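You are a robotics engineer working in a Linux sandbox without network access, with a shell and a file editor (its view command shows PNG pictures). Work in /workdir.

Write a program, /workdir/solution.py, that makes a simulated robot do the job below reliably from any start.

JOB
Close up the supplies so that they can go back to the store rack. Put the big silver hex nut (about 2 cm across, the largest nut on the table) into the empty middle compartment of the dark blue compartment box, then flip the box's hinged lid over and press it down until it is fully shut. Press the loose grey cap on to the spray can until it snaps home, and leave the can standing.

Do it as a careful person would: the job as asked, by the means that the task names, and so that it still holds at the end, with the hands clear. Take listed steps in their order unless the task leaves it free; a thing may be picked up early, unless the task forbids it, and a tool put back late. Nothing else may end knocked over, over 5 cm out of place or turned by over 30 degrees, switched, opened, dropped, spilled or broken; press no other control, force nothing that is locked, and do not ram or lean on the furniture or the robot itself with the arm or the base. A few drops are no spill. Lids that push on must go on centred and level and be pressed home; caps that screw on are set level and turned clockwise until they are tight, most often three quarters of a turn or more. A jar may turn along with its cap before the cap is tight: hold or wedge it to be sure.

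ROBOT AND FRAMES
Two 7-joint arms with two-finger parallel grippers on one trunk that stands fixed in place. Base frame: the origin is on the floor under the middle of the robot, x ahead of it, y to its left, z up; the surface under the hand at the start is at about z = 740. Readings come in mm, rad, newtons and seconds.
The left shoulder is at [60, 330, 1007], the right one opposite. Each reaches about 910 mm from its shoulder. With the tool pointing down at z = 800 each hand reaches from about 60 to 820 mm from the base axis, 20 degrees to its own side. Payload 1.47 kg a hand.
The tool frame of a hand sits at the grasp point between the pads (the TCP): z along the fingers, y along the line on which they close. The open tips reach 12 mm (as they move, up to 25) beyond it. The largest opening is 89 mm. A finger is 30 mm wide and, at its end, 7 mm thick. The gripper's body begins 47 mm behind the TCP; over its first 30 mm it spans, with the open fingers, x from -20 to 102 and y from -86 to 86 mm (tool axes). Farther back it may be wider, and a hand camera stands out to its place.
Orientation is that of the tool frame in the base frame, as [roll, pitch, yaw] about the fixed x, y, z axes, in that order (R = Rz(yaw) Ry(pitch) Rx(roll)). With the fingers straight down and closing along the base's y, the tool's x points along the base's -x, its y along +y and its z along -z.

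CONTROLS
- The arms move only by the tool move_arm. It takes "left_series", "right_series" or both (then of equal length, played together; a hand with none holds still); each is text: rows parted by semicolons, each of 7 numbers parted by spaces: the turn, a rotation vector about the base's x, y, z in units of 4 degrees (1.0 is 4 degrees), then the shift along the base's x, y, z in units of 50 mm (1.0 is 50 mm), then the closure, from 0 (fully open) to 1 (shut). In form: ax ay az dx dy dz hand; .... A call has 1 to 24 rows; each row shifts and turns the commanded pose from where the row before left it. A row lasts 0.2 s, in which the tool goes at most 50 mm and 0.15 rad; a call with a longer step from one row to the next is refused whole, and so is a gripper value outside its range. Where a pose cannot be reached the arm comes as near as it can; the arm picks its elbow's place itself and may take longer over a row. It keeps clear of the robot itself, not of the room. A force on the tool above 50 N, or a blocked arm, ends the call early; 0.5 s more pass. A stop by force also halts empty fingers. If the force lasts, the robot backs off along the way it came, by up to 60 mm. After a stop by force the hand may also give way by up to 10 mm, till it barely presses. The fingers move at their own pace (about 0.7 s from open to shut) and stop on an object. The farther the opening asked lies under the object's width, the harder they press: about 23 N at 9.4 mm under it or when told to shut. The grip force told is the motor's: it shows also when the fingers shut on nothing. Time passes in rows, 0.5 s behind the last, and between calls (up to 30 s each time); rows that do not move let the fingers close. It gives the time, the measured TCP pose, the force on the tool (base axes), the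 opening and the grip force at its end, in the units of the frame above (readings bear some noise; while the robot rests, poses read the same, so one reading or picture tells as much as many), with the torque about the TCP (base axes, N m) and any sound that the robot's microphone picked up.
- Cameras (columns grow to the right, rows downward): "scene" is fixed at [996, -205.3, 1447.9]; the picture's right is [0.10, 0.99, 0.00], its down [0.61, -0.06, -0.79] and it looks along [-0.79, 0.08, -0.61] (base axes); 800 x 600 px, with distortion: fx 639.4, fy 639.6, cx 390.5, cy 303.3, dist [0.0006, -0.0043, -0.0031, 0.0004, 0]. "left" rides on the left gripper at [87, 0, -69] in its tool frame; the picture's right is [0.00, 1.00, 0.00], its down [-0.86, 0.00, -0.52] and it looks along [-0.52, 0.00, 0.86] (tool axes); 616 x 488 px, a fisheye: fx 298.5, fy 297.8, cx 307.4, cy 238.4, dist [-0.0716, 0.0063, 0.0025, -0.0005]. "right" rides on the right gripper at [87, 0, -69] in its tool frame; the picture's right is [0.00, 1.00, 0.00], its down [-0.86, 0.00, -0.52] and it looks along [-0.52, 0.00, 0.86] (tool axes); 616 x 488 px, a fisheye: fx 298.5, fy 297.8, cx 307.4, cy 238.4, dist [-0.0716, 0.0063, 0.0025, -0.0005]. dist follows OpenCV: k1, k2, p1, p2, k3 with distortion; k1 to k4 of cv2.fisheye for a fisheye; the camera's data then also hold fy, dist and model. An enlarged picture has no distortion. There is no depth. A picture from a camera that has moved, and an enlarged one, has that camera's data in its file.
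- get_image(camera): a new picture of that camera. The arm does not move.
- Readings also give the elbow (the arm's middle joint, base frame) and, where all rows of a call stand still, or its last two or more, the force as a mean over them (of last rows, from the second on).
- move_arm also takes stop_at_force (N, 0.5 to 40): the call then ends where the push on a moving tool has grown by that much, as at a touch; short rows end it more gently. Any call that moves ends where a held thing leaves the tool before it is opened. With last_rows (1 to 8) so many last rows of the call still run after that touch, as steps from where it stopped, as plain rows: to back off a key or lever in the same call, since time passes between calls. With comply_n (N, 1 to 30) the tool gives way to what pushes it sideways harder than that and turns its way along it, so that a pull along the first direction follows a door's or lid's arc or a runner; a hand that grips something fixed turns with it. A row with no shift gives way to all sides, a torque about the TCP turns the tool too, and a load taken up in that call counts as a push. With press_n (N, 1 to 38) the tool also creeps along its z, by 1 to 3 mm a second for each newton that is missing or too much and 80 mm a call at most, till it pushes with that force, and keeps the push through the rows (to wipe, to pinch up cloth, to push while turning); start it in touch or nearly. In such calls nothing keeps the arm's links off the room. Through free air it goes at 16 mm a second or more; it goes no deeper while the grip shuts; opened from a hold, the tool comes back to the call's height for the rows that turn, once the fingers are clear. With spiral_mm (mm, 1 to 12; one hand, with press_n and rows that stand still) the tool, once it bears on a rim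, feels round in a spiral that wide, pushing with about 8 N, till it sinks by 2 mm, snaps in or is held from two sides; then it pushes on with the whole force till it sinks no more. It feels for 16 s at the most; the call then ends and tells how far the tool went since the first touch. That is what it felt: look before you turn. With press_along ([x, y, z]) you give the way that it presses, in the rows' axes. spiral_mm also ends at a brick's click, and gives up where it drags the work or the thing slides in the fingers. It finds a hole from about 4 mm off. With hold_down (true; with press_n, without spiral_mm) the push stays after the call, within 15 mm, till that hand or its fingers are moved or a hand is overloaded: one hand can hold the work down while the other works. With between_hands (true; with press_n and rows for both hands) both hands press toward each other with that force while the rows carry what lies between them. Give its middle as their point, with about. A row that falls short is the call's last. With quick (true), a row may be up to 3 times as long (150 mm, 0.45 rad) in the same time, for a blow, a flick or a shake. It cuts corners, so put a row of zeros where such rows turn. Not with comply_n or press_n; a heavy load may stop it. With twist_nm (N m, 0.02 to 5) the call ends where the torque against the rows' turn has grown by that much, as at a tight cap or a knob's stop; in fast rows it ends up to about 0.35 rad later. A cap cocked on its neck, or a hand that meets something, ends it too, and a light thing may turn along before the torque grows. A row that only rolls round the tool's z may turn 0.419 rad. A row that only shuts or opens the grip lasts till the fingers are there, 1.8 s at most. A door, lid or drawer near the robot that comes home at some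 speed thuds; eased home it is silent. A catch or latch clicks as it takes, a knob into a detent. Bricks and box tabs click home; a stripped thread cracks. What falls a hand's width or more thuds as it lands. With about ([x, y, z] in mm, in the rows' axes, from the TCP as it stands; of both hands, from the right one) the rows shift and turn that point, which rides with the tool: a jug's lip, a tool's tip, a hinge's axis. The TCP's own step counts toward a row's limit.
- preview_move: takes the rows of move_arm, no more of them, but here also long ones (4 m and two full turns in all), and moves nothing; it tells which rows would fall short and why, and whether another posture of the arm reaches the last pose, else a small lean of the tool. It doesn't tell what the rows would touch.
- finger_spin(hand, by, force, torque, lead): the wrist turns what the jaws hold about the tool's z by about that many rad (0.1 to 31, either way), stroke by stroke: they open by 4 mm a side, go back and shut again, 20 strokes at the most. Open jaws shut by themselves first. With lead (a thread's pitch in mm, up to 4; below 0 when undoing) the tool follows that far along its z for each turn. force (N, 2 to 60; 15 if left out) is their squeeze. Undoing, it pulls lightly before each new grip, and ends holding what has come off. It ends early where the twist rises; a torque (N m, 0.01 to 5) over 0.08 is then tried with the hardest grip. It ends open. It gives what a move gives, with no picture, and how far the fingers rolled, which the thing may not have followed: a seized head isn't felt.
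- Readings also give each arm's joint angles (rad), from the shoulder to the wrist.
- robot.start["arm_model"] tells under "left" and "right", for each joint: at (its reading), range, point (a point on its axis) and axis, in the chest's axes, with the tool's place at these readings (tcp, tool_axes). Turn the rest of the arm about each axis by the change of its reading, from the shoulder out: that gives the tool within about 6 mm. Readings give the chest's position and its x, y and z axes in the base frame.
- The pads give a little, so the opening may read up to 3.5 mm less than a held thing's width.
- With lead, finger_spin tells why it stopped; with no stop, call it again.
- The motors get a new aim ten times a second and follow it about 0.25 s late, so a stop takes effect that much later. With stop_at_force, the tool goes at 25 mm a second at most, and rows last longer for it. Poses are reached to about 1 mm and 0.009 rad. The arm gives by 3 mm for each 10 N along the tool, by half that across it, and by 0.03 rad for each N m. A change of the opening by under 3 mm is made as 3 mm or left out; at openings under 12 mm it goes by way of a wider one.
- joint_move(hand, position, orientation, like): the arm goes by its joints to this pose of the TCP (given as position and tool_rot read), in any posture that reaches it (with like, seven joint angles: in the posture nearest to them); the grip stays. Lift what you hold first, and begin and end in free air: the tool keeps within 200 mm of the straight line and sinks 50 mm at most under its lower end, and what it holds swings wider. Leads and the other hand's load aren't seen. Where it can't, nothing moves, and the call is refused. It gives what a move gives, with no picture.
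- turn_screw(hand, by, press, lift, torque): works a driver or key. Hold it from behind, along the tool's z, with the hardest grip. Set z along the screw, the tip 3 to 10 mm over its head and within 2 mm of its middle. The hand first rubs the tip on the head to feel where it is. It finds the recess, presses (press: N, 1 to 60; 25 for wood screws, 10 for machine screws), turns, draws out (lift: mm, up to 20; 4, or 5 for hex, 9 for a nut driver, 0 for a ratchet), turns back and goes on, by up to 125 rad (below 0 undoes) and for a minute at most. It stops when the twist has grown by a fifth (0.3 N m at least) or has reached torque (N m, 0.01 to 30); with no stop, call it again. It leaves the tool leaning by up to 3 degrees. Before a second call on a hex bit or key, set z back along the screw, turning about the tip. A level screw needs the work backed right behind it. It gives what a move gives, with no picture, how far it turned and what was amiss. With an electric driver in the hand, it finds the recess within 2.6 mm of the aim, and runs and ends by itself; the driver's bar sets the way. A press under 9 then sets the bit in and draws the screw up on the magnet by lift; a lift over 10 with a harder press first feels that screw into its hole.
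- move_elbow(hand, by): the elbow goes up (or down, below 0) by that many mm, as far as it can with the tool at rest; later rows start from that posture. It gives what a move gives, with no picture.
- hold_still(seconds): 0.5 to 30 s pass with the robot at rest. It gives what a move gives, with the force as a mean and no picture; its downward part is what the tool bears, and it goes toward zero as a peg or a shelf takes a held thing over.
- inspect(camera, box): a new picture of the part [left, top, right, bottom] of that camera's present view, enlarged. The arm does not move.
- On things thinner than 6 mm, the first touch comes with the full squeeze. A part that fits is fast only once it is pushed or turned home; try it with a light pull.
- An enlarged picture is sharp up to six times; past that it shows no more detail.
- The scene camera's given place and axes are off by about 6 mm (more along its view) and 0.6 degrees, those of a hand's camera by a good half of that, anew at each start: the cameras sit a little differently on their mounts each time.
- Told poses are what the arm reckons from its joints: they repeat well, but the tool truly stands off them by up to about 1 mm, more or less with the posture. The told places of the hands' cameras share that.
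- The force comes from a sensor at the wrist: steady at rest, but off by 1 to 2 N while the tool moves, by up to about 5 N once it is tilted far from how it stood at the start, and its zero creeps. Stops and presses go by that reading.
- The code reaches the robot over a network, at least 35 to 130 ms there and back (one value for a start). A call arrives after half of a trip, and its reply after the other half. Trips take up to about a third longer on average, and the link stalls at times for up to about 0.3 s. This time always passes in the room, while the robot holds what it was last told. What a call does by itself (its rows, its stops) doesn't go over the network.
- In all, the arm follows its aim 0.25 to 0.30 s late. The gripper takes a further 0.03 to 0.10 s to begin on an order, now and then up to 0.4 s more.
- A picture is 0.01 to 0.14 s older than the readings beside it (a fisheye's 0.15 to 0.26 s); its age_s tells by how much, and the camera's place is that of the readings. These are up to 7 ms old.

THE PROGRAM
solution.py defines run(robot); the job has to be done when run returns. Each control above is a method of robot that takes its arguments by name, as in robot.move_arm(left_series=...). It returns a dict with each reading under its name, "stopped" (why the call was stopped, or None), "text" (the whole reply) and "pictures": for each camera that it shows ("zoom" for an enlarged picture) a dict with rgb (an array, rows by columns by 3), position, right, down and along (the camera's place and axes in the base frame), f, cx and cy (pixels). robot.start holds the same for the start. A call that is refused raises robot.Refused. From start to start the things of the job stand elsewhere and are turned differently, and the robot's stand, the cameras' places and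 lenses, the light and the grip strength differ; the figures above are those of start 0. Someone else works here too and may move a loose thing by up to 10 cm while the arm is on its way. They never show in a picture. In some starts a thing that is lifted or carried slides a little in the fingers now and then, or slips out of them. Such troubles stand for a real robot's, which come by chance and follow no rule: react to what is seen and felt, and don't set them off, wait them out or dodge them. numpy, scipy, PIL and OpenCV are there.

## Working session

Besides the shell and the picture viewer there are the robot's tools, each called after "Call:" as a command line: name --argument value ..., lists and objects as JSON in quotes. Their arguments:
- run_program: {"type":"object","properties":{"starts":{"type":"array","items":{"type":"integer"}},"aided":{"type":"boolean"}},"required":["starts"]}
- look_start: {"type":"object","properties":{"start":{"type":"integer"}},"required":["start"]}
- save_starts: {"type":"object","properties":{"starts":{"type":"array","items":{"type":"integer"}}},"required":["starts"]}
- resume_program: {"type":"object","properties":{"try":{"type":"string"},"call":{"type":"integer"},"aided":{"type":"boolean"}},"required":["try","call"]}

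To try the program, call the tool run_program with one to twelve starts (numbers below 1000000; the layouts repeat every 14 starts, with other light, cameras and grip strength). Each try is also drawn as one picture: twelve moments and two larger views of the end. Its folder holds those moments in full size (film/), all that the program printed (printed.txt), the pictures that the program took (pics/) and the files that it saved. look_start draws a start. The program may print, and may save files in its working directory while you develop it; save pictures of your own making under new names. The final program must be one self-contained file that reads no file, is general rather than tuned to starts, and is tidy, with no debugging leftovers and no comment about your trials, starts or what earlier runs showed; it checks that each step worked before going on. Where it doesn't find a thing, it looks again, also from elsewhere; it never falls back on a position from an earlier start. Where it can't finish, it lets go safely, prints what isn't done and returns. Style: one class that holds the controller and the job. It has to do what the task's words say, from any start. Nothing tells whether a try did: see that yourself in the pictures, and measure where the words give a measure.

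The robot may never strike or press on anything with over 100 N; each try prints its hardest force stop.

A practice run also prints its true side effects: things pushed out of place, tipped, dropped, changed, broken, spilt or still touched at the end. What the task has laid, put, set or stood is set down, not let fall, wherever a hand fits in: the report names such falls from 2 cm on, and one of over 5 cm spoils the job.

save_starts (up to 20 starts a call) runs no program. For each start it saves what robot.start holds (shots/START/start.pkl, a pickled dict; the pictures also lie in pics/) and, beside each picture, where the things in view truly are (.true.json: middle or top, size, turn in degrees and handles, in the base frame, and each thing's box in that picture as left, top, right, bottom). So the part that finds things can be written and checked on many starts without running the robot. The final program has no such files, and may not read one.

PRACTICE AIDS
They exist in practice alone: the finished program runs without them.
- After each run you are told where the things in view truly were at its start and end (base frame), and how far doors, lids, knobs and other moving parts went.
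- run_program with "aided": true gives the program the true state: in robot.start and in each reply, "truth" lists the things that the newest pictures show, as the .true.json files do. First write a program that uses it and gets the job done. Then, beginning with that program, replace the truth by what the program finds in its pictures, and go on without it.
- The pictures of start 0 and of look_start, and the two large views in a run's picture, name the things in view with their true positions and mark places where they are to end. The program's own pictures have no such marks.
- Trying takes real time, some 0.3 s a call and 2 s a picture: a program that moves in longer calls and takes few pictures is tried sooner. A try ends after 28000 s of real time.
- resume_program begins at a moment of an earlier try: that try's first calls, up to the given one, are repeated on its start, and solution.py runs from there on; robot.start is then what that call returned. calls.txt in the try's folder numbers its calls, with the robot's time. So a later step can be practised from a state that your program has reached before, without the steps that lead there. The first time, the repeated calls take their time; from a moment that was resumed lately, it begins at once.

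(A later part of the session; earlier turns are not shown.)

```bash
cd /workdir && cat build.sh && wc -l src/*.py && cat src/a_head.py src/b_motion.py
```

```text
#!/bin/bash
# build.sh [extra files]: joins the parts into solution.py
cd /workdir; cat src/*.py "$@" > solution.py; python3 -m py_compile solution.py
   78 src/a_head.py
  149 src/b_motion.py
   98 src/c_shapes.py
  212 src/d_vision.py
  184 src/e_find.py
  139 src/f_plan.py
  315 src/g_job.py
 1175 total
"""Close up the supplies: nut into the box, lid shut, cap on to the spray can.

Lengths are in mm, angles in rad, and places in the base frame unless noted.
Things are found by fitting the outlines of their known shapes to the pictures.
"""
import heapq
import itertools
import re

import cv2
import numpy as np
from scipy import ndimage
from scipy.optimize import least_squares
from scipy.sparse.csgraph import dijkstra
from scipy.spatial import cKDTree
from scipy.spatial.transform import Rotation

TABLE = 740.0
AREA = (120, 700, -680, 560)          # part of the table that is searched: x0, x1, y0, y1
GRID = 3.0                            # spacing of the places in it
UP = np.array([0.0, 0.0, 1.0])
HANDS = ("left", "right")
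CAMERAS = ("scene",) + HANDS
SIDE = {"left": 1, "right": -1}
OPEN = 89.0
WRIST = 250.0                         # from the TCP back to the wrist's joint
LENS = np.array([87.0, 0.0, -69.0])   # a hand's camera in its tool frame

LARGE = ("box", "can", "cap")
BOX_LENGTH, BOX_WIDTH, BOX_HEIGHT, BOX_FLOOR = 160.0, 98.0, 26.0, 4.0
DIVIDER, HINGE_HEIGHT = 26.0, 27.5
LID_UPRIGHT = np.radians(91.5)
NUT_FLATS, NUT_HEIGHT, NUT_BORE = 17.0, 8.4, 4.27
CAP_RADIUS, CAP_HEIGHT = 33.0, 51.0
NUT_GAP = 28.0                        # opening with which the fingers go down round the nut
CAP_HOLD = (0.0, 0.0, 16.0)           # the middle of the held cap in the tool frame
CAN_RADIUS, CAN_HEIGHT, CAN_SEAT = 33.0, 179.0, 147.0

ENOUGH = {"box": 0.58, "nut": 0.53, "can": 0.5, "cap": 0.55}    # agreement at which a thing counts as seen

TRIES = 10

# Places of the left hand, mirrored for the right: x, y, z and the wrist's twist.
PARKED = (300, 440, 1100)
VIEWPOINTS = ((330, 170, 1120, -2.5), (480, 170, 1100, -2.5), (330, 420, 1120, -2.4),
              (420, 200, 1100, 0.3), (330, 330, 1100, 1.6))


class CloseUpSupplies:
    """The controller and the job. A step that cannot be done raises RuntimeError."""

    def __init__(self, robot):
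        self.robot = robot
        self.state = robot.start
        self.shapes = {"box": self.box_shape, "nut": self.nut_shape,
                       "can": self.can_shape, "cap": self.cap_shape}
        self.known = {}
        xs, ys = np.arange(*AREA[:2], GRID), np.arange(*AREA[2:], GRID)
        self.places = self.lattice(xs, ys, [TABLE]).reshape(len(xs), len(ys), 3)
        self.ground = np.zeros((len(xs), len(ys)))
        self.held_cap = self.cap_shape([*CAP_HOLD, 0, 0])[0]
        self.sounds = []
        self.nut_laid = False
        self.cap_stood = None     # where the cap stood when it was first taken
        self.fresh = set()        # things that were measured in the present attempt
        self.shunned = {hand: [] for hand in HANDS}   # grasps that came to nothing
        self.tare = 0.0
        self.taken_at = {}        # for each hand, the stance of its last grasp
        self.settled = True
        self.table_tint = {}
        self.mount = {hand: np.zeros(6) for hand in HANDS}
        self.opening = {hand: OPEN for hand in HANDS}
        self.shoulder = {hand: np.add(self.state["chest position"], arm["point"][0])
                         for hand, arm in robot.start["arm_model"].items()}
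        self.aim = {hand: self.measured(hand) for hand in HANDS}
        self.first_view = {camera: self.develop(raw, camera)
                           for camera, raw in robot.start["pictures"].items()}

    # ------------------------------------------------------------------ motion
    # A stance of a hand is x, y, z of the TCP, the heading of the tool's x (not
    # wrapped, so that it tells the wrist's twist) and a lean from straight down
    # (a rotation vector's x and y).

    @staticmethod
    def wrap(angle, period=2 * np.pi):
        return (angle + period / 2) % period - period / 2

    def pose(self, hand):
        axes = Rotation.from_euler("xyz", self.state[hand + "_tool_rot"]).as_matrix()
        return np.array(self.state[hand + "_position"], float), axes

    def gap(self, hand):
        return self.state[hand + "_finger_gap"]

    def holds(self, hand, name):
        low, high = {"nut": (5, 22), "cap": (45, 72)}[name]
        return self.opening[hand] == 0 and low < self.gap(hand) < high and self.state[hand + "_finger_force"] > 5

    def laden(self, hand):
        return self.holds(hand, "nut") or self.holds(hand, "cap")

    def axes_of(self, stance):
        lean = Rotation.from_rotvec([stance[4], stance[5], 0]).as_matrix()
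        return lean @ self.turn(stance[3]) * [1, -1, -1]

    def measured(self, hand):
        place, axes = self.pose(hand)
        wrist_axis = self.robot.start["arm_model"][hand]["axis"][6]
        about = self.bearing(hand, place) + self.state[hand + "_joint angles"][6] * np.sign(wrist_axis[2])
        lean = Rotation.align_vectors([axes[:, 2]], [-UP])[0]
        x = lean.inv().apply(axes[:, 0])
        heading = about + self.wrap(np.arctan2(x[1], x[0]) - about)
        return np.r_[place, heading, lean.as_rotvec()[:2]]

    def bearing(self, hand, place):
        return np.arctan2(place[1] - self.shoulder[hand][1], place[0] - self.shoulder[hand][0])

    def twist(self, hand, stance):
        return stance[3] - self.bearing(hand, stance)

    def span(self, hand, place):
        return np.linalg.norm(place[:2] - self.shoulder[hand][:2])

    def stance(self, hand, point, heading, lean=(0, 0), offset=(0, 0, 0)):
        """The stance, within the wrist's range, that puts a tool-frame offset at a point."""
        bearing = self.bearing(hand, point)
        stance = np.r_[point, bearing + self.wrap(heading - bearing), lean]
        stance[:3] -= self.axes_of(stance) @ offset
        return stance

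    @staticmethod
    def raised(stance, by):
        return stance + [0, 0, by, 0, 0, 0]

    def rows(self, hand, path, step, turn_step=0.14):
        rows, last = [], self.aim[hand]
        for target in path:
            d = target - last
            count = max(1, np.linalg.norm(d[:3]) / step, np.linalg.norm(d[3:]) / turn_step)
            for stance in np.linspace(last, target, int(np.ceil(count)) + 1)[1:]:
                turn = Rotation.from_matrix(self.axes_of(stance) @ self.axes_of(last).T)
                row = [*turn.as_rotvec(degrees=True) / 4, *(stance - last)[:3] / 50,
                       1 - self.opening[hand] / OPEN]
                rows.append(" ".join(f"{value:.5f}" for value in row))
                last = stance
        return rows

    def note(self, reply):
        self.state = reply
        self.sounds += re.findall(r"snap|pop", str(reply.get("heard", "")))

    def settle(self):
        """Pictures lag behind the readings, so let the arms come to rest for them."""
        if not self.settled:
            self.note(self.robot.hold_still(seconds=0.5))
            self.settled = True

    def play(self, hand, path, step=40, **options):
        """Move through some stances. Returns why the move was stopped, or None."""
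        rows = self.rows(hand, path, step)
        for first in range(0, len(rows), 24):
            self.note(self.robot.move_arm(**{hand + "_series": ";".join(rows[first:first + 24])}, **options))
            self.settled = False
            if self.state["stopped"]:
                break
        reached = self.measured(hand)
        on_target = not self.state["stopped"] and self.near(reached, path[-1], 1.3)
        self.aim[hand] = path[-1] if on_target else reached
        return self.state["stopped"]

    @staticmethod
    def near(a, b, tolerance):
        return np.linalg.norm(a[:3] - b[:3]) < tolerance and np.linalg.norm(a[3:] - b[3:]) < tolerance / 100

    def go(self, hand, *path, **options):
        """Move through free air. Returns whether the last stance was reached."""
        if self.play(hand, path, **options):
            return False
        if not self.near(self.aim[hand], path[-1], 1.3) and self.near(self.aim[hand], path[-1], 25):
            self.play(hand, path[-1:], **options)
        return self.near(self.aim[hand], path[-1], 4)

    def creep(self, hand, *path):
        """Like go, but slowly, and ending at a touch."""
        return self.go(hand, *path, step=5, stop_at_force=5)

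    def grip(self, hand, opening):
        self.opening[hand] = opening
        self.play(hand, [self.aim[hand]])

    def touch_down(self, hand, lowest, step=3.5):
        """Sink until something is met, at most to a height. Returns whether it was met."""
        target = self.raised(self.aim[hand], lowest - self.aim[hand][2])
        return bool(self.play(hand, [target], step, stop_at_force=3))

    def press(self, hand, force):
        self.play(hand, [self.aim[hand]] * 6, press_n=force)

    def route(self, hand, target):
        """Up and across to above a stance, over the things near the way."""
        start = self.aim[hand]
        way = np.array([start[:2], *(self.safe_track(start, target) if self.holds(hand, "nut") else []), target[:2]])
        passed = np.linspace(way[:-1], way[1:], 30)
        tops = [top for name, top, radius in (("box", 135, 260), ("can", 200, 200))
                if name not in self.known or np.linalg.norm(passed - self.known[name][:2], axis=-1).min() < radius]
        height = TABLE + max(tops + [70]) + (65 if self.holds(hand, "cap") else 45)
        route = np.linspace(start, target, len(way))
        return list(np.c_[way, np.maximum(route[:, 2], height), route[:, 3:]])

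    def travel(self, hand, target):
        """Go to a stance: briskly over the things, feeling the way down between them."""
        route = self.route(hand, target)
        step = 25 if self.laden(hand) else 40
        return self.go(hand, *route, step=step) and (route[-1][2] == target[2] or self.creep(hand, target))

    def reachable(self, hand, path):
        rows = self.rows(hand, self.route(hand, path[0])[-1:] + path, step=250, turn_step=0.8)
        return "short" not in self.robot.preview_move(**{hand + "_series": ";".join(rows[:24])})["text"]

    def stand_by(self, hands, place):
        """Take hands to their own sides, first the one that is in the other's way."""
        for hand in sorted(hands, key=lambda h: self.aim[h][1] * SIDE[h]):
            point = np.array(place[:3]) * [1, SIDE[hand], 1]
            twist = np.clip(self.twist(hand, self.aim[hand]), -2, 2) if place is PARKED else place[3] * SIDE[hand]
            target = self.stance(hand, point, self.bearing(hand, point) + twist)
            if not self.near(self.aim[hand], target, 10):
                self.travel(hand, target)
```

```bash
cd /workdir && cat src/f_plan.py src/g_job.py
```

```text
    # ---------------------------------------------------------------- planning

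    def obstacles(self, names):
        """Points on the surfaces of things; the lid is taken to stand open."""
        points = [np.zeros((0, 3))]
        for name in names:
            pose = self.known[name]
            if name == "box":
                a, b = BOX_LENGTH / 2, BOX_WIDTH / 2
                along, across, heights = np.arange(-a, a + 1, 4), np.arange(-b, b, 4), (14, BOX_HEIGHT)
                walls = [-a, 3 - a, -DIVIDER - 1, 1 - DIVIDER, DIVIDER - 1, DIVIDER + 1, a - 3, a]
                points += [self.on_box(pose, self.lattice(along, [-b, 3 - b, b - 3, b], heights)),
                           self.on_box(pose, self.lattice(walls, across, heights)),
                           self.on_lid([*pose[:3], LID_UPRIGHT], self.lattice(along, range(0, 105, 8), [0]))]
            elif name == "can":
                profile = [(CAN_RADIUS, z) for z in range(6, 150, 10)] + [(25, 158), (17, 167), (8, CAN_HEIGHT)]
                points.append(self.rings(profile, 32) + [*pose, TABLE])
            else:
                corners = self.cap_shape(pose)[0]
                points += [corners, np.linspace(corners[:48], corners[48:96], 6).reshape(-1, 3)]
        return np.vstack(points)

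    def clearance(self, stance, gap, points):
        """The least distance between the hand and some points."""
        local = (points - stance[:3]) @ self.axes_of(stance)
        local = local[np.abs(local[:, :2]).max(1) < 130, None]
        blocks = self.hand_blocks(gap)
        out = np.maximum(blocks[:, 0] - local, local - blocks[:, 1])
        distance = np.linalg.norm(np.maximum(out, 0), axis=-1) + np.minimum(out.max(-1), 0)
        return distance.min(initial=100)

    def effort(self, hand, stance):
        """What speaks against a stance: its lean, the wrist's twist and the arm's stretch."""
        twist = self.twist(hand, stance)
        wrist = self.span(hand, stance[:3] - WRIST * self.axes_of(stance)[:, 2])
        return (20 * np.linalg.norm(stance[4:]) + 0.4 * abs(twist - self.twist(hand, self.aim[hand]))
                + 6 * max(abs(twist) - 2.1, 0) + 0.2 * max(210 - wrist, wrist - 670, 0))

    def choose(self, hand, options, gaps, around=LARGE, room=1):
        """Of some (cost, path), the reachable one that is cheapest and has room between things."""
        points = self.obstacles(around)
        queue = [(cost + self.effort(hand, path[0]), False, k) for k, (cost, path) in enumerate(options)]
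        heapq.heapify(queue)
        failed = list(self.shunned[hand])
        while queue and len(failed) < 40:
            cost, has_room, k = heapq.heappop(queue)
            path = options[k][1]
            if any(np.all(np.abs(path[0] - stance) < [10, 10, 10, 0.35, 0.06, 0.06]) for stance in failed):
                continue
            if not has_room:
                free = min(self.clearance(stance, gap, points) for stance in path for gap in gaps)
                if free > 1:
                    heapq.heappush(queue, (cost + 20 * max(1 - free / room, 0), True, k))
            elif self.reachable(hand, path):
                return path
            else:
                failed.append(path[0])
        raise RuntimeError("there is no way for the hand")

    def safe_track(self, start, end):
        """Points between two places over which a nut that slips would do least harm.

        They lie over bare table, and come over the box in line with its middle compartment.
        """
        hazard = 1.0 * (self.ground <= 0)
        for name in ("can", "cap"):
            hazard[np.linalg.norm(self.places[..., :2] - self.known[name][:2], axis=-1) < 40] = 1
        along, across = np.moveaxis(self.in_box_frame(self.places), -1, 0)
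        box = (np.abs(along) < BOX_LENGTH / 2 + 6) & (np.abs(across) < BOX_WIDTH / 2 + 6)
        hazard[box] = 2 * ((np.abs(along) > DIVIDER) | (across < 10 - BOX_WIDTH / 2))[box]
        toll = 1 + 12 * ndimage.gaussian_filter(hazard, 8 / GRID) + 6 * ndimage.gaussian_filter(hazard, 25 / GRID)
        spots = cKDTree(self.places[::3, ::3, :2].reshape(-1, 2))
        steps = spots.sparse_distance_matrix(spots, 7 * GRID, output_type="coo_matrix")
        here, goal = spots.query([start[:2], end[:2]])[1]
        onward = dijkstra(steps.multiply(toll[::3, ::3].ravel()), indices=goal, return_predecessors=True)[1]
        track = []
        while goal not in (here, onward[here]):
            here = onward[here]
            track.append(spots.data[here])
        return track

    def clutter(self, hand, name, radius, gap):
        """A function of a grasp: the share of the ground under the fingers that is not bare."""
        pic = self.look(hand)
        tones = np.dstack([pic["light"] / 0.8, pic["cool"] / 0.3, pic["green"] / 0.15])
        ring = self.rings([(radius + 4, 0)]) + np.r_[self.known[name][:2], TABLE]
        bare = np.median(self.sample(tones, self.project(pic, ring)), 0)
        odd = (np.abs(tones - bare).max(-1) > 1) * pic["free"]
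        out = gap / 2 + np.array([1, 6, 11, 16])
        soles = self.lattice(range(-18, 19, 6), np.r_[-out, out], [self.tip_reach(gap)])

        def share(stance):
            spots = (soles @ self.axes_of(stance).T + stance[:3]) * [1, 1, 0] + UP * (TABLE + 10)
            return self.sample(odd, self.project(pic, spots)).mean()
        return share

    def headings(self, hand):
        """Headings all round, beginning with the present one."""
        return self.aim[hand][3] + np.radians(range(0, 360, 15))

    @staticmethod
    def leans(*angles):
        """Upright, and leaning by each angle in eight directions."""
        ways = np.arange(8) * np.pi / 4
        return [np.zeros(2)] + [a * np.array([np.cos(w), np.sin(w)]) for a in angles for w in ways]

    def apart(self, a, b):
        return np.linalg.norm(self.known[a][:2] - self.known[b][:2])

    def survey(self, hand, name):
        """Hold the hand's camera over a thing and measure it; search for it if it has gone."""
        for _ in range(3):
            height = 200 if name == "nut" and self.apart("nut", "can") > 280 else 265
            lens = np.r_[self.known[name][:2], TABLE + height - LENS[2]]
            views = [(0.1 * aside, [self.stance(hand, lens, heading, offset=LENS + [aside - 20, 0, 0])])
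                     for heading in self.headings(hand) for aside in (0, 60)]
            view = self.choose(hand, views, [OPEN])[0]
            if self.travel(hand, view) or self.travel(hand, view):
                if self.examine(hand, name, self.known[name], 30) is not None:
                    return self.known[name]
                self.find(name)
        raise RuntimeError(f"could not make out the {name} from above")

    def survey_around(self, hand, name):
        """Make sure of the places of the large things near one."""
        for other in LARGE:
            if other not in self.fresh and 15 < self.apart(name, other) < 300:
                if self.examine(hand, other, self.known[other], 30) is None:
                    self.survey(hand, other)

    def still_there(self, hand, name, tolerance):
        """Measure a thing again from where the hand is. Returns whether it has stayed."""
        before = self.known[name]
        now = self.examine(hand, name, before, 12)
        if now is None:
            self.survey(hand, name)
            return False
        turned = name == "box" and abs(now[2] - before[2]) > tolerance / 60
        return np.linalg.norm(now[:2] - before[:2]) < tolerance and not turned
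    # ----------------------------------------------------------------- grasping

    def grasp(self, hand, name, stance):
        """Go down round a thing and shut the fingers. Returns whether the hand holds it."""
        self.settle()
        opening, self.tare = self.opening[hand], self.state[hand + "_wrist_force"][2]
        self.creep(hand, self.raised(stance, 40), stance)
        if self.aim[hand][2] < stance[2] + 3:
            self.taken_at[hand] = stance
            self.grip(hand, 0)
            if self.holds(hand, name):
                return True
            self.grip(hand, opening)
        self.shunned[hand].append(stance)
        return False

    def is_fast(self, hand):
        """Lift the held thing a little. If something heavy comes along, set it down and let go."""
        self.play(hand, [self.raised(self.aim[hand], 6)], step=1.5)
        self.settle()
        if self.tare - self.state[hand + "_wrist_force"][2] < 1.3:
            return False
        self.let_go(hand, self.taken_at[hand])
        return True

    def let_go(self, hand, stance):
        """From just above a stance, set down what the hand holds."""
        if self.laden(hand):
            self.touch_down(hand, stance[2] - 20)
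            self.grip(hand, OPEN if self.holds(hand, "cap") else NUT_GAP)

    # ------------------------------------------------------------------ the nut

    def nut_grasps(self, hand):
        """Ways to take the nut, each with its cost: best is deep, mid-pad and on two flats."""
        nut = self.known["nut"]
        pitches = (0, 0.1, -0.1, 0.2, -0.2, 0.32, -0.32, 0.45, -0.45, 0.6, -0.6)
        for k, pitch, roll, aside in itertools.product(range(24), pitches, (0, 0.12, -0.12), (0, 5, -5, 9, -9)):
            heading = nut[3] + k * np.pi / 12
            lean = self.turn(heading)[:2, :2] @ [roll, pitch]
            stance = self.stance(hand, nut[:3], heading, lean, (aside, 0, self.tip_reach(NUT_FLATS)))
            slope = self.axes_of(stance)[2, :2]
            lift = 1.2 + np.abs(slope) @ [14, NUT_GAP / 2 + 7] + aside * slope[0]
            bare = lift + abs(slope[1]) * NUT_FLATS / 2
            if bare < NUT_HEIGHT - 3:
                yield bare + 0.4 * abs(aside) + 12 * abs(self.wrap(k * np.pi / 12, np.pi / 3)), self.raised(stance, lift)

    def pick_nut(self, hand):
        nut = self.known["nut"]
        clutter = self.clutter(hand, "nut", NUT_FLATS / 2, NUT_GAP)
        self.survey_around(hand, "nut")
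        options = [(cost + 25 * clutter(stance), [stance]) for cost, stance in self.nut_grasps(hand)]
        stance = self.choose(hand, options, [NUT_GAP, NUT_FLATS], room=8)[0]
        self.opening[hand] = NUT_GAP
        if self.travel(hand, self.raised(stance, 50)) and self.still_there(hand, "nut", 5):
            stance = stance + np.r_[self.known["nut"][:2] - nut[:2], 0, 0, 0, 0]
            if self.grasp(hand, "nut", stance) and self.apart("nut", "box") < 120 and self.is_fast(hand):
                self.shunned[hand].append(stance)

    def lay_nut_in(self, hand):
        """Set the held nut down in the middle compartment. Returns whether it was let go there."""
        box = self.known["box"]
        hinge = self.turn(box[2])[:2, 0]
        release = self.gap(hand) + 7
        tips = (0, 0, self.tip_reach(NUT_FLATS))
        options = [(0, [self.stance(hand, self.on_box(box, [0, out, BOX_FLOOR + 2]), box[2] + a, -lean * hinge, tips)])
                   for out in (8, 12, 16) for lean in (0, 0.08, 0.16, 0.22) for a in np.radians(range(0, 360, 15))]
        place = self.choose(hand, options, [release], room=7)[0]
        if not (self.travel(hand, self.raised(place, 150)) and self.still_there(hand, "box", 3) and self.laden(hand)):
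            return False
        self.touch_down(hand, place[2] - 5)
        if not self.laden(hand) or self.aim[hand][2] > place[2] + 10:
            return False
        self.play(hand, [self.raised(self.aim[hand], 0.7)])
        self.grip(hand, release)
        self.known["nut"] = self.resting("nut", place[:3] + self.axes_of(place) @ tips)
        return True

    def stow_nut(self, hand):
        """One go at the nut. Returns True once it is seen lying where it was put."""
        self.survey(hand, "box")
        self.survey_around(hand, "box")
        nut = self.survey(hand, "nut")
        if np.all(np.abs(self.in_box_frame(nut)) < [DIVIDER, BOX_WIDTH / 2]):
            if self.nut_laid:
                return True
            self.nut_laid = True      # It slipped in: try once to set it down as it should be.
        self.pick_nut(hand)
        for _ in range(4):
            if self.laden(hand):
                self.nut_laid = self.lay_nut_in(hand)
        return False

    # ------------------------------------------------------------------ the lid

    def lid_stroke(self, hand, box, along, side, lean):
        """Stances in which the shut fingers, from behind the lid, swing it nearly shut."""
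        front = self.turn(box[2])[:, 1]
        heading = box[2] + side * np.pi / 2
        edge = 14 if side % 2 else 7
        angles = np.linspace(LID_UPRIGHT + 0.22, 0.14, 9)
        points = [self.on_lid(np.r_[box[:3], a], [along, 80, 3]) - edge * front for a in angles]
        path = [self.stance(hand, point, heading, lean, (0, 0, self.tip_reach(0))) for point in points]
        return [np.r_[stance[:3], path[0][3:]] for stance in path]

    def swing_lid(self, hand, box):
        options = [(0.03 * abs(along), self.lid_stroke(hand, box, along, side, lean))
                   for along in (0, -45, 45) for side in range(4) for lean in self.leans(0.2)]
        stroke = self.choose(hand, options, [0], ("can", "cap"), 20)
        if self.travel(hand, self.raised(stroke[0], 52)) and self.still_there(hand, "box", 6):
            self.creep(hand, *stroke)

    def press_lid(self, hand, box):
        """Ease the lid home and press it by its catch. Returns whether it lay flush."""
        catch = self.on_box(box, [0, BOX_WIDTH / 2 - 16, HINGE_HEIGHT + 0.8])
        options = [(0, [self.stance(hand, catch, heading, lean, (0, 0, self.tip_reach(0)))])
                   for heading in self.headings(hand) for lean in self.leans(0.12)]
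        shut = self.choose(hand, options, [0], ("can", "cap"), 15)[0]
        self.travel(hand, self.raised(shut, 5))
        if not self.near(self.aim[hand], shut, 25) or not self.touch_down(hand, shut[2] - 4, step=0.4):
            return False
        self.press(hand, 8)
        return abs(self.pose(hand)[0][2] - shut[2]) < 3

    def shut_lid(self, hand):
        """One go at the lid. Returns True once it is felt and seen to be shut."""
        self.opening[hand] = 0
        box = self.survey(hand, "box")
        self.survey_around(hand, "box")
        self.swing_lid(hand, box)
        box = self.survey(hand, "box")
        return box[3] < 0.3 and self.press_lid(hand, box) and abs(self.survey(hand, "box")[3]) < 0.1

    # ------------------------------------------------------------------ the cap

    def pick_cap(self, hand, attitudes):
        """Take the cap with one of some (heading, lean). Returns whether the hand holds it."""
        cap = self.known["cap"]
        clutter = self.clutter(hand, "cap", CAP_RADIUS + 10, OPEN)
        self.survey_around(hand, "cap")
        stances = [self.stance(hand, cap[:3], heading, lean, CAP_HOLD) for heading, lean in attitudes]
        stance = self.choose(hand, [(10 * clutter(s), [s]) for s in stances], [OPEN], ("box", "can"), 25)[0]
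        self.opening[hand] = OPEN
        self.held_cap = self.cap_shape([*CAP_HOLD, 0, 0])[0]
        return (self.travel(hand, self.raised(stance, 55)) and self.still_there(hand, "cap", 6)
                and self.grasp(hand, "cap", stance + np.r_[self.known["cap"][:2] - cap[:2], 0, 0, 0, 0]))

    def feel_cap(self, hand):
        """Bring the shut fingers down on the cap's top. Returns whether there was one to meet."""
        top = self.known["cap"][:3] + UP * CAP_HEIGHT / 2
        options = [(0, [self.stance(hand, top, heading, offset=(0, 0, self.tip_reach(0)))])
                   for heading in self.headings(hand)]
        touch = self.choose(hand, options, [0], ("box", "can"), 15)[0]
        self.grip(hand, 0)
        return self.travel(hand, self.raised(touch, 18)) and self.touch_down(hand, touch[2] - 12)

    def turn_cap(self, hand):
        """Give the fallen cap a quarter turn toward upright, and set it down where it stood."""
        tilt, toward = self.known["cap"][3:]
        ways = [toward] if tilt < 2 else self.headings(hand)
        # The hand can lean farther with its camera on top.
        if not self.pick_cap(hand, [(way + side, lean * self.turn(way)[:2, 1])
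                                    for way in ways for side, lean in ((0, 0.55), (np.pi, 1.0))]):
            return
        heading, lean = self.taken_at[hand][3], self.taken_at[hand][4:]
        lean = lean * (1 - np.pi / 2 / np.linalg.norm(lean))
        middle = self.cap_on_table(self.cap_stood, tilt - np.pi / 2)[:3]
        options = [(0, [self.stance(hand, middle, to, self.turn(to - heading)[:2, :2] @ lean, CAP_HOLD)])
                   for to in self.headings(hand)]
        down = self.choose(hand, options, [OPEN], ("box", "can"), 40)[0]
        if self.travel(hand, self.raised(down, 25)):
            self.let_go(hand, down)
            self.known["cap"] = np.r_[middle, tilt - np.pi / 2, np.arctan2(down[4], -down[5])]

    def cap_in_hand(self, hand):
        """The held cap's middle and its axis, both in the tool frame: it may have slid."""
        self.settle()
        place, axes = self.pose(hand)
        body = self.cap_shape(np.zeros(5))[0] * [1, -1, -1]

        def shape(values):
            """The body, and the seam round its top that shows from this close."""
            corners = (Rotation.from_rotvec([0, values[3], 0]).apply(body) + values[:3]) @ axes.T + place
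            return [corners, corners[96:144]]
        pic = self.zoom(hand, self.lattice([-40, 40], [-34, 34], [-36, 60]) @ axes.T + place, masked=False)
        soft = self.softened(pic, 1.5)
        slides = self.lattice(range(-5, 6), [0], range(-5, 6), [0])
        starts = []
        for centre in self.lattice([-11, 0, 11], [0], range(-15, 41, 11), np.arange(-0.4, 0.41, 0.04)):
            scores = self.match(soft, "held cap", shape(centre), slides[:, :3] @ axes.T, 80)
            starts.append((scores.max(), centre + slides[scores.argmax()]))
        fits = [self.fit(pic, shape, start, [3, 1, 3, 0.1], (1.5, 0.8, 0.4))
                for _, start in heapq.nlargest(4, starts, key=lambda start: start[0])]
        values = max(fits, key=lambda values: self.match(pic, "held cap", shape(values))[0])
        self.held_cap = (shape(values)[0] - place) @ axes
        return values[:3] * [1, 0, 1], Rotation.from_rotvec([0, values[3], 0]).apply(-UP)

    def cap_seat(self):
        """The cap's pose when it is home on the can."""
        return np.r_[self.known["can"], TABLE + CAN_SEAT + CAP_HEIGHT / 2, 0, 0]

    def set_cap_on(self, hand):
        """Set the held cap on the can, centred and level. Returns whether it was let go there."""
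        home = self.cap_seat()
        options = [(0, [self.stance(hand, home[:3], heading, offset=CAP_HOLD)]) for heading in self.headings(hand)]
        seat = self.choose(hand, options, [OPEN], ["box"], 25)[0]
        heading = seat[3]
        if not self.travel(hand, self.raised(seat, 77)):
            return False
        for _ in range(5):
            if not self.laden(hand):
                return False
            middle, axis = self.cap_in_hand(hand)
            lean = np.cross(self.axes_of([0, 0, 0, heading, 0, 0]) @ axis, UP)[:2]
            seat = self.stance(hand, home[:3], heading, lean, middle)
            if self.near(self.aim[hand], self.raised(seat, 44), 2.5):
                break
            self.go(hand, self.raised(seat, 60), self.raised(seat, 44), step=20)
        else:
            return False
        if not (self.laden(hand) and self.still_there(hand, "can", 4)):
            return False
        self.sounds.clear()
        met = self.touch_down(hand, seat[2] - 14) and self.laden(hand) and self.aim[hand][2] < seat[2] + 7
        if met:
            self.press(hand, 4)
            self.grip(hand, OPEN)
            self.known["cap"] = home
        self.go(hand, self.raised(self.aim[hand], 70), step=20)
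        return met

    def cap_is_on(self, hand):
        return self.examine(hand, "cap", self.cap_seat(), 12) is not None

    def press_cap(self, hand):
        """Press the cap home with the shut fingers. Returns whether it snapped."""
        if not self.feel_cap(hand):
            return False
        home = TABLE + CAN_SEAT + CAP_HEIGHT + self.tip_reach(0)
        for force in (10, 15, 20, 26):
            self.press(hand, force)
            if self.sounds[-1:] == ["snap"] or self.pose(hand)[0][2] > home + 5:
                break
        self.go(hand, self.raised(self.aim[hand], 45), step=15)
        return self.sounds[-1:] == ["snap"]

    def cap_can(self, hand):
        """One go at the cap. Returns True once it is pressed home and seen on the standing can."""
        on_can = self.apart("cap", "can") < 15
        if not on_can:
            self.survey(hand, "can")
        cap = self.survey(hand, "cap")
        if self.cap_stood is not None and not on_can and cap[3] < 1 and not self.feel_cap(hand):
            cap = self.known["cap"] = self.cap_on_table(self.survey(hand, "cap"), np.pi)
        if cap[3] > 1:
            self.turn_cap(hand)
            return False
        if not self.pick_cap(hand, [(heading, (0, 0)) for heading in self.headings(hand)]):
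            return False
        if on_can and self.is_fast(hand):
            return True
        if self.cap_stood is None:
            self.cap_stood = cap
        for _ in range(4):
            if self.laden(hand) and self.set_cap_on(hand):
                return self.cap_is_on(hand) and self.press_cap(hand) and self.cap_is_on(hand)
        self.cap_is_on(hand)          # It may have slipped on to the can.
        return False

    # ------------------------------------------------------------------ the job

    def persist(self, attempt, *names):
        """Repeat an attempt, with the hand that best reaches some things, until it succeeds."""
        missing = [name for name in dict.fromkeys(LARGE + names) if name not in self.known]
        if missing:
            self.find(*missing)
        stuck = []
        for _ in range(TRIES):
            hand, other = sorted(HANDS, key=lambda h: (stuck.count(h), max(
                abs(self.span(h, self.known[name]) - 400) for name in names)))
            self.stand_by([other], PARKED)
            self.fresh.clear()
            try:
                if attempt(hand):
                    return
            except (RuntimeError, self.robot.Refused):
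                stuck.append(hand)
                if len(stuck) > 2:
                    raise
            finally:
                if self.laden(hand):
                    self.travel(hand, self.raised(self.taken_at[hand], 25))
                    self.let_go(hand, self.taken_at[hand])
        raise RuntimeError(f"it did not work in {TRIES} tries")

    def work_through(self, *steps):
        """Take steps in their order. Where one fails, say what is left undone."""
        for k, (_, attempt, *names) in enumerate(steps):
            try:
                self.persist(attempt, *names)
            except (RuntimeError, self.robot.Refused) as error:
                print(f"Not done: {', '.join(step[0] for step in steps[k:])} ({error}).")
                return

    def run(self):
        for hand in HANDS:
            self.calibrate(hand)
        self.work_through(("putting the nut into the box", self.stow_nut, "nut", "box"),
                          ("shutting the lid", self.shut_lid, "box"))
        self.work_through(("pressing the cap on to the can", self.cap_can, "cap", "can"))
        self.stand_by(HANDS, PARKED)


def run(robot):
    CloseUpSupplies(robot).run()
```

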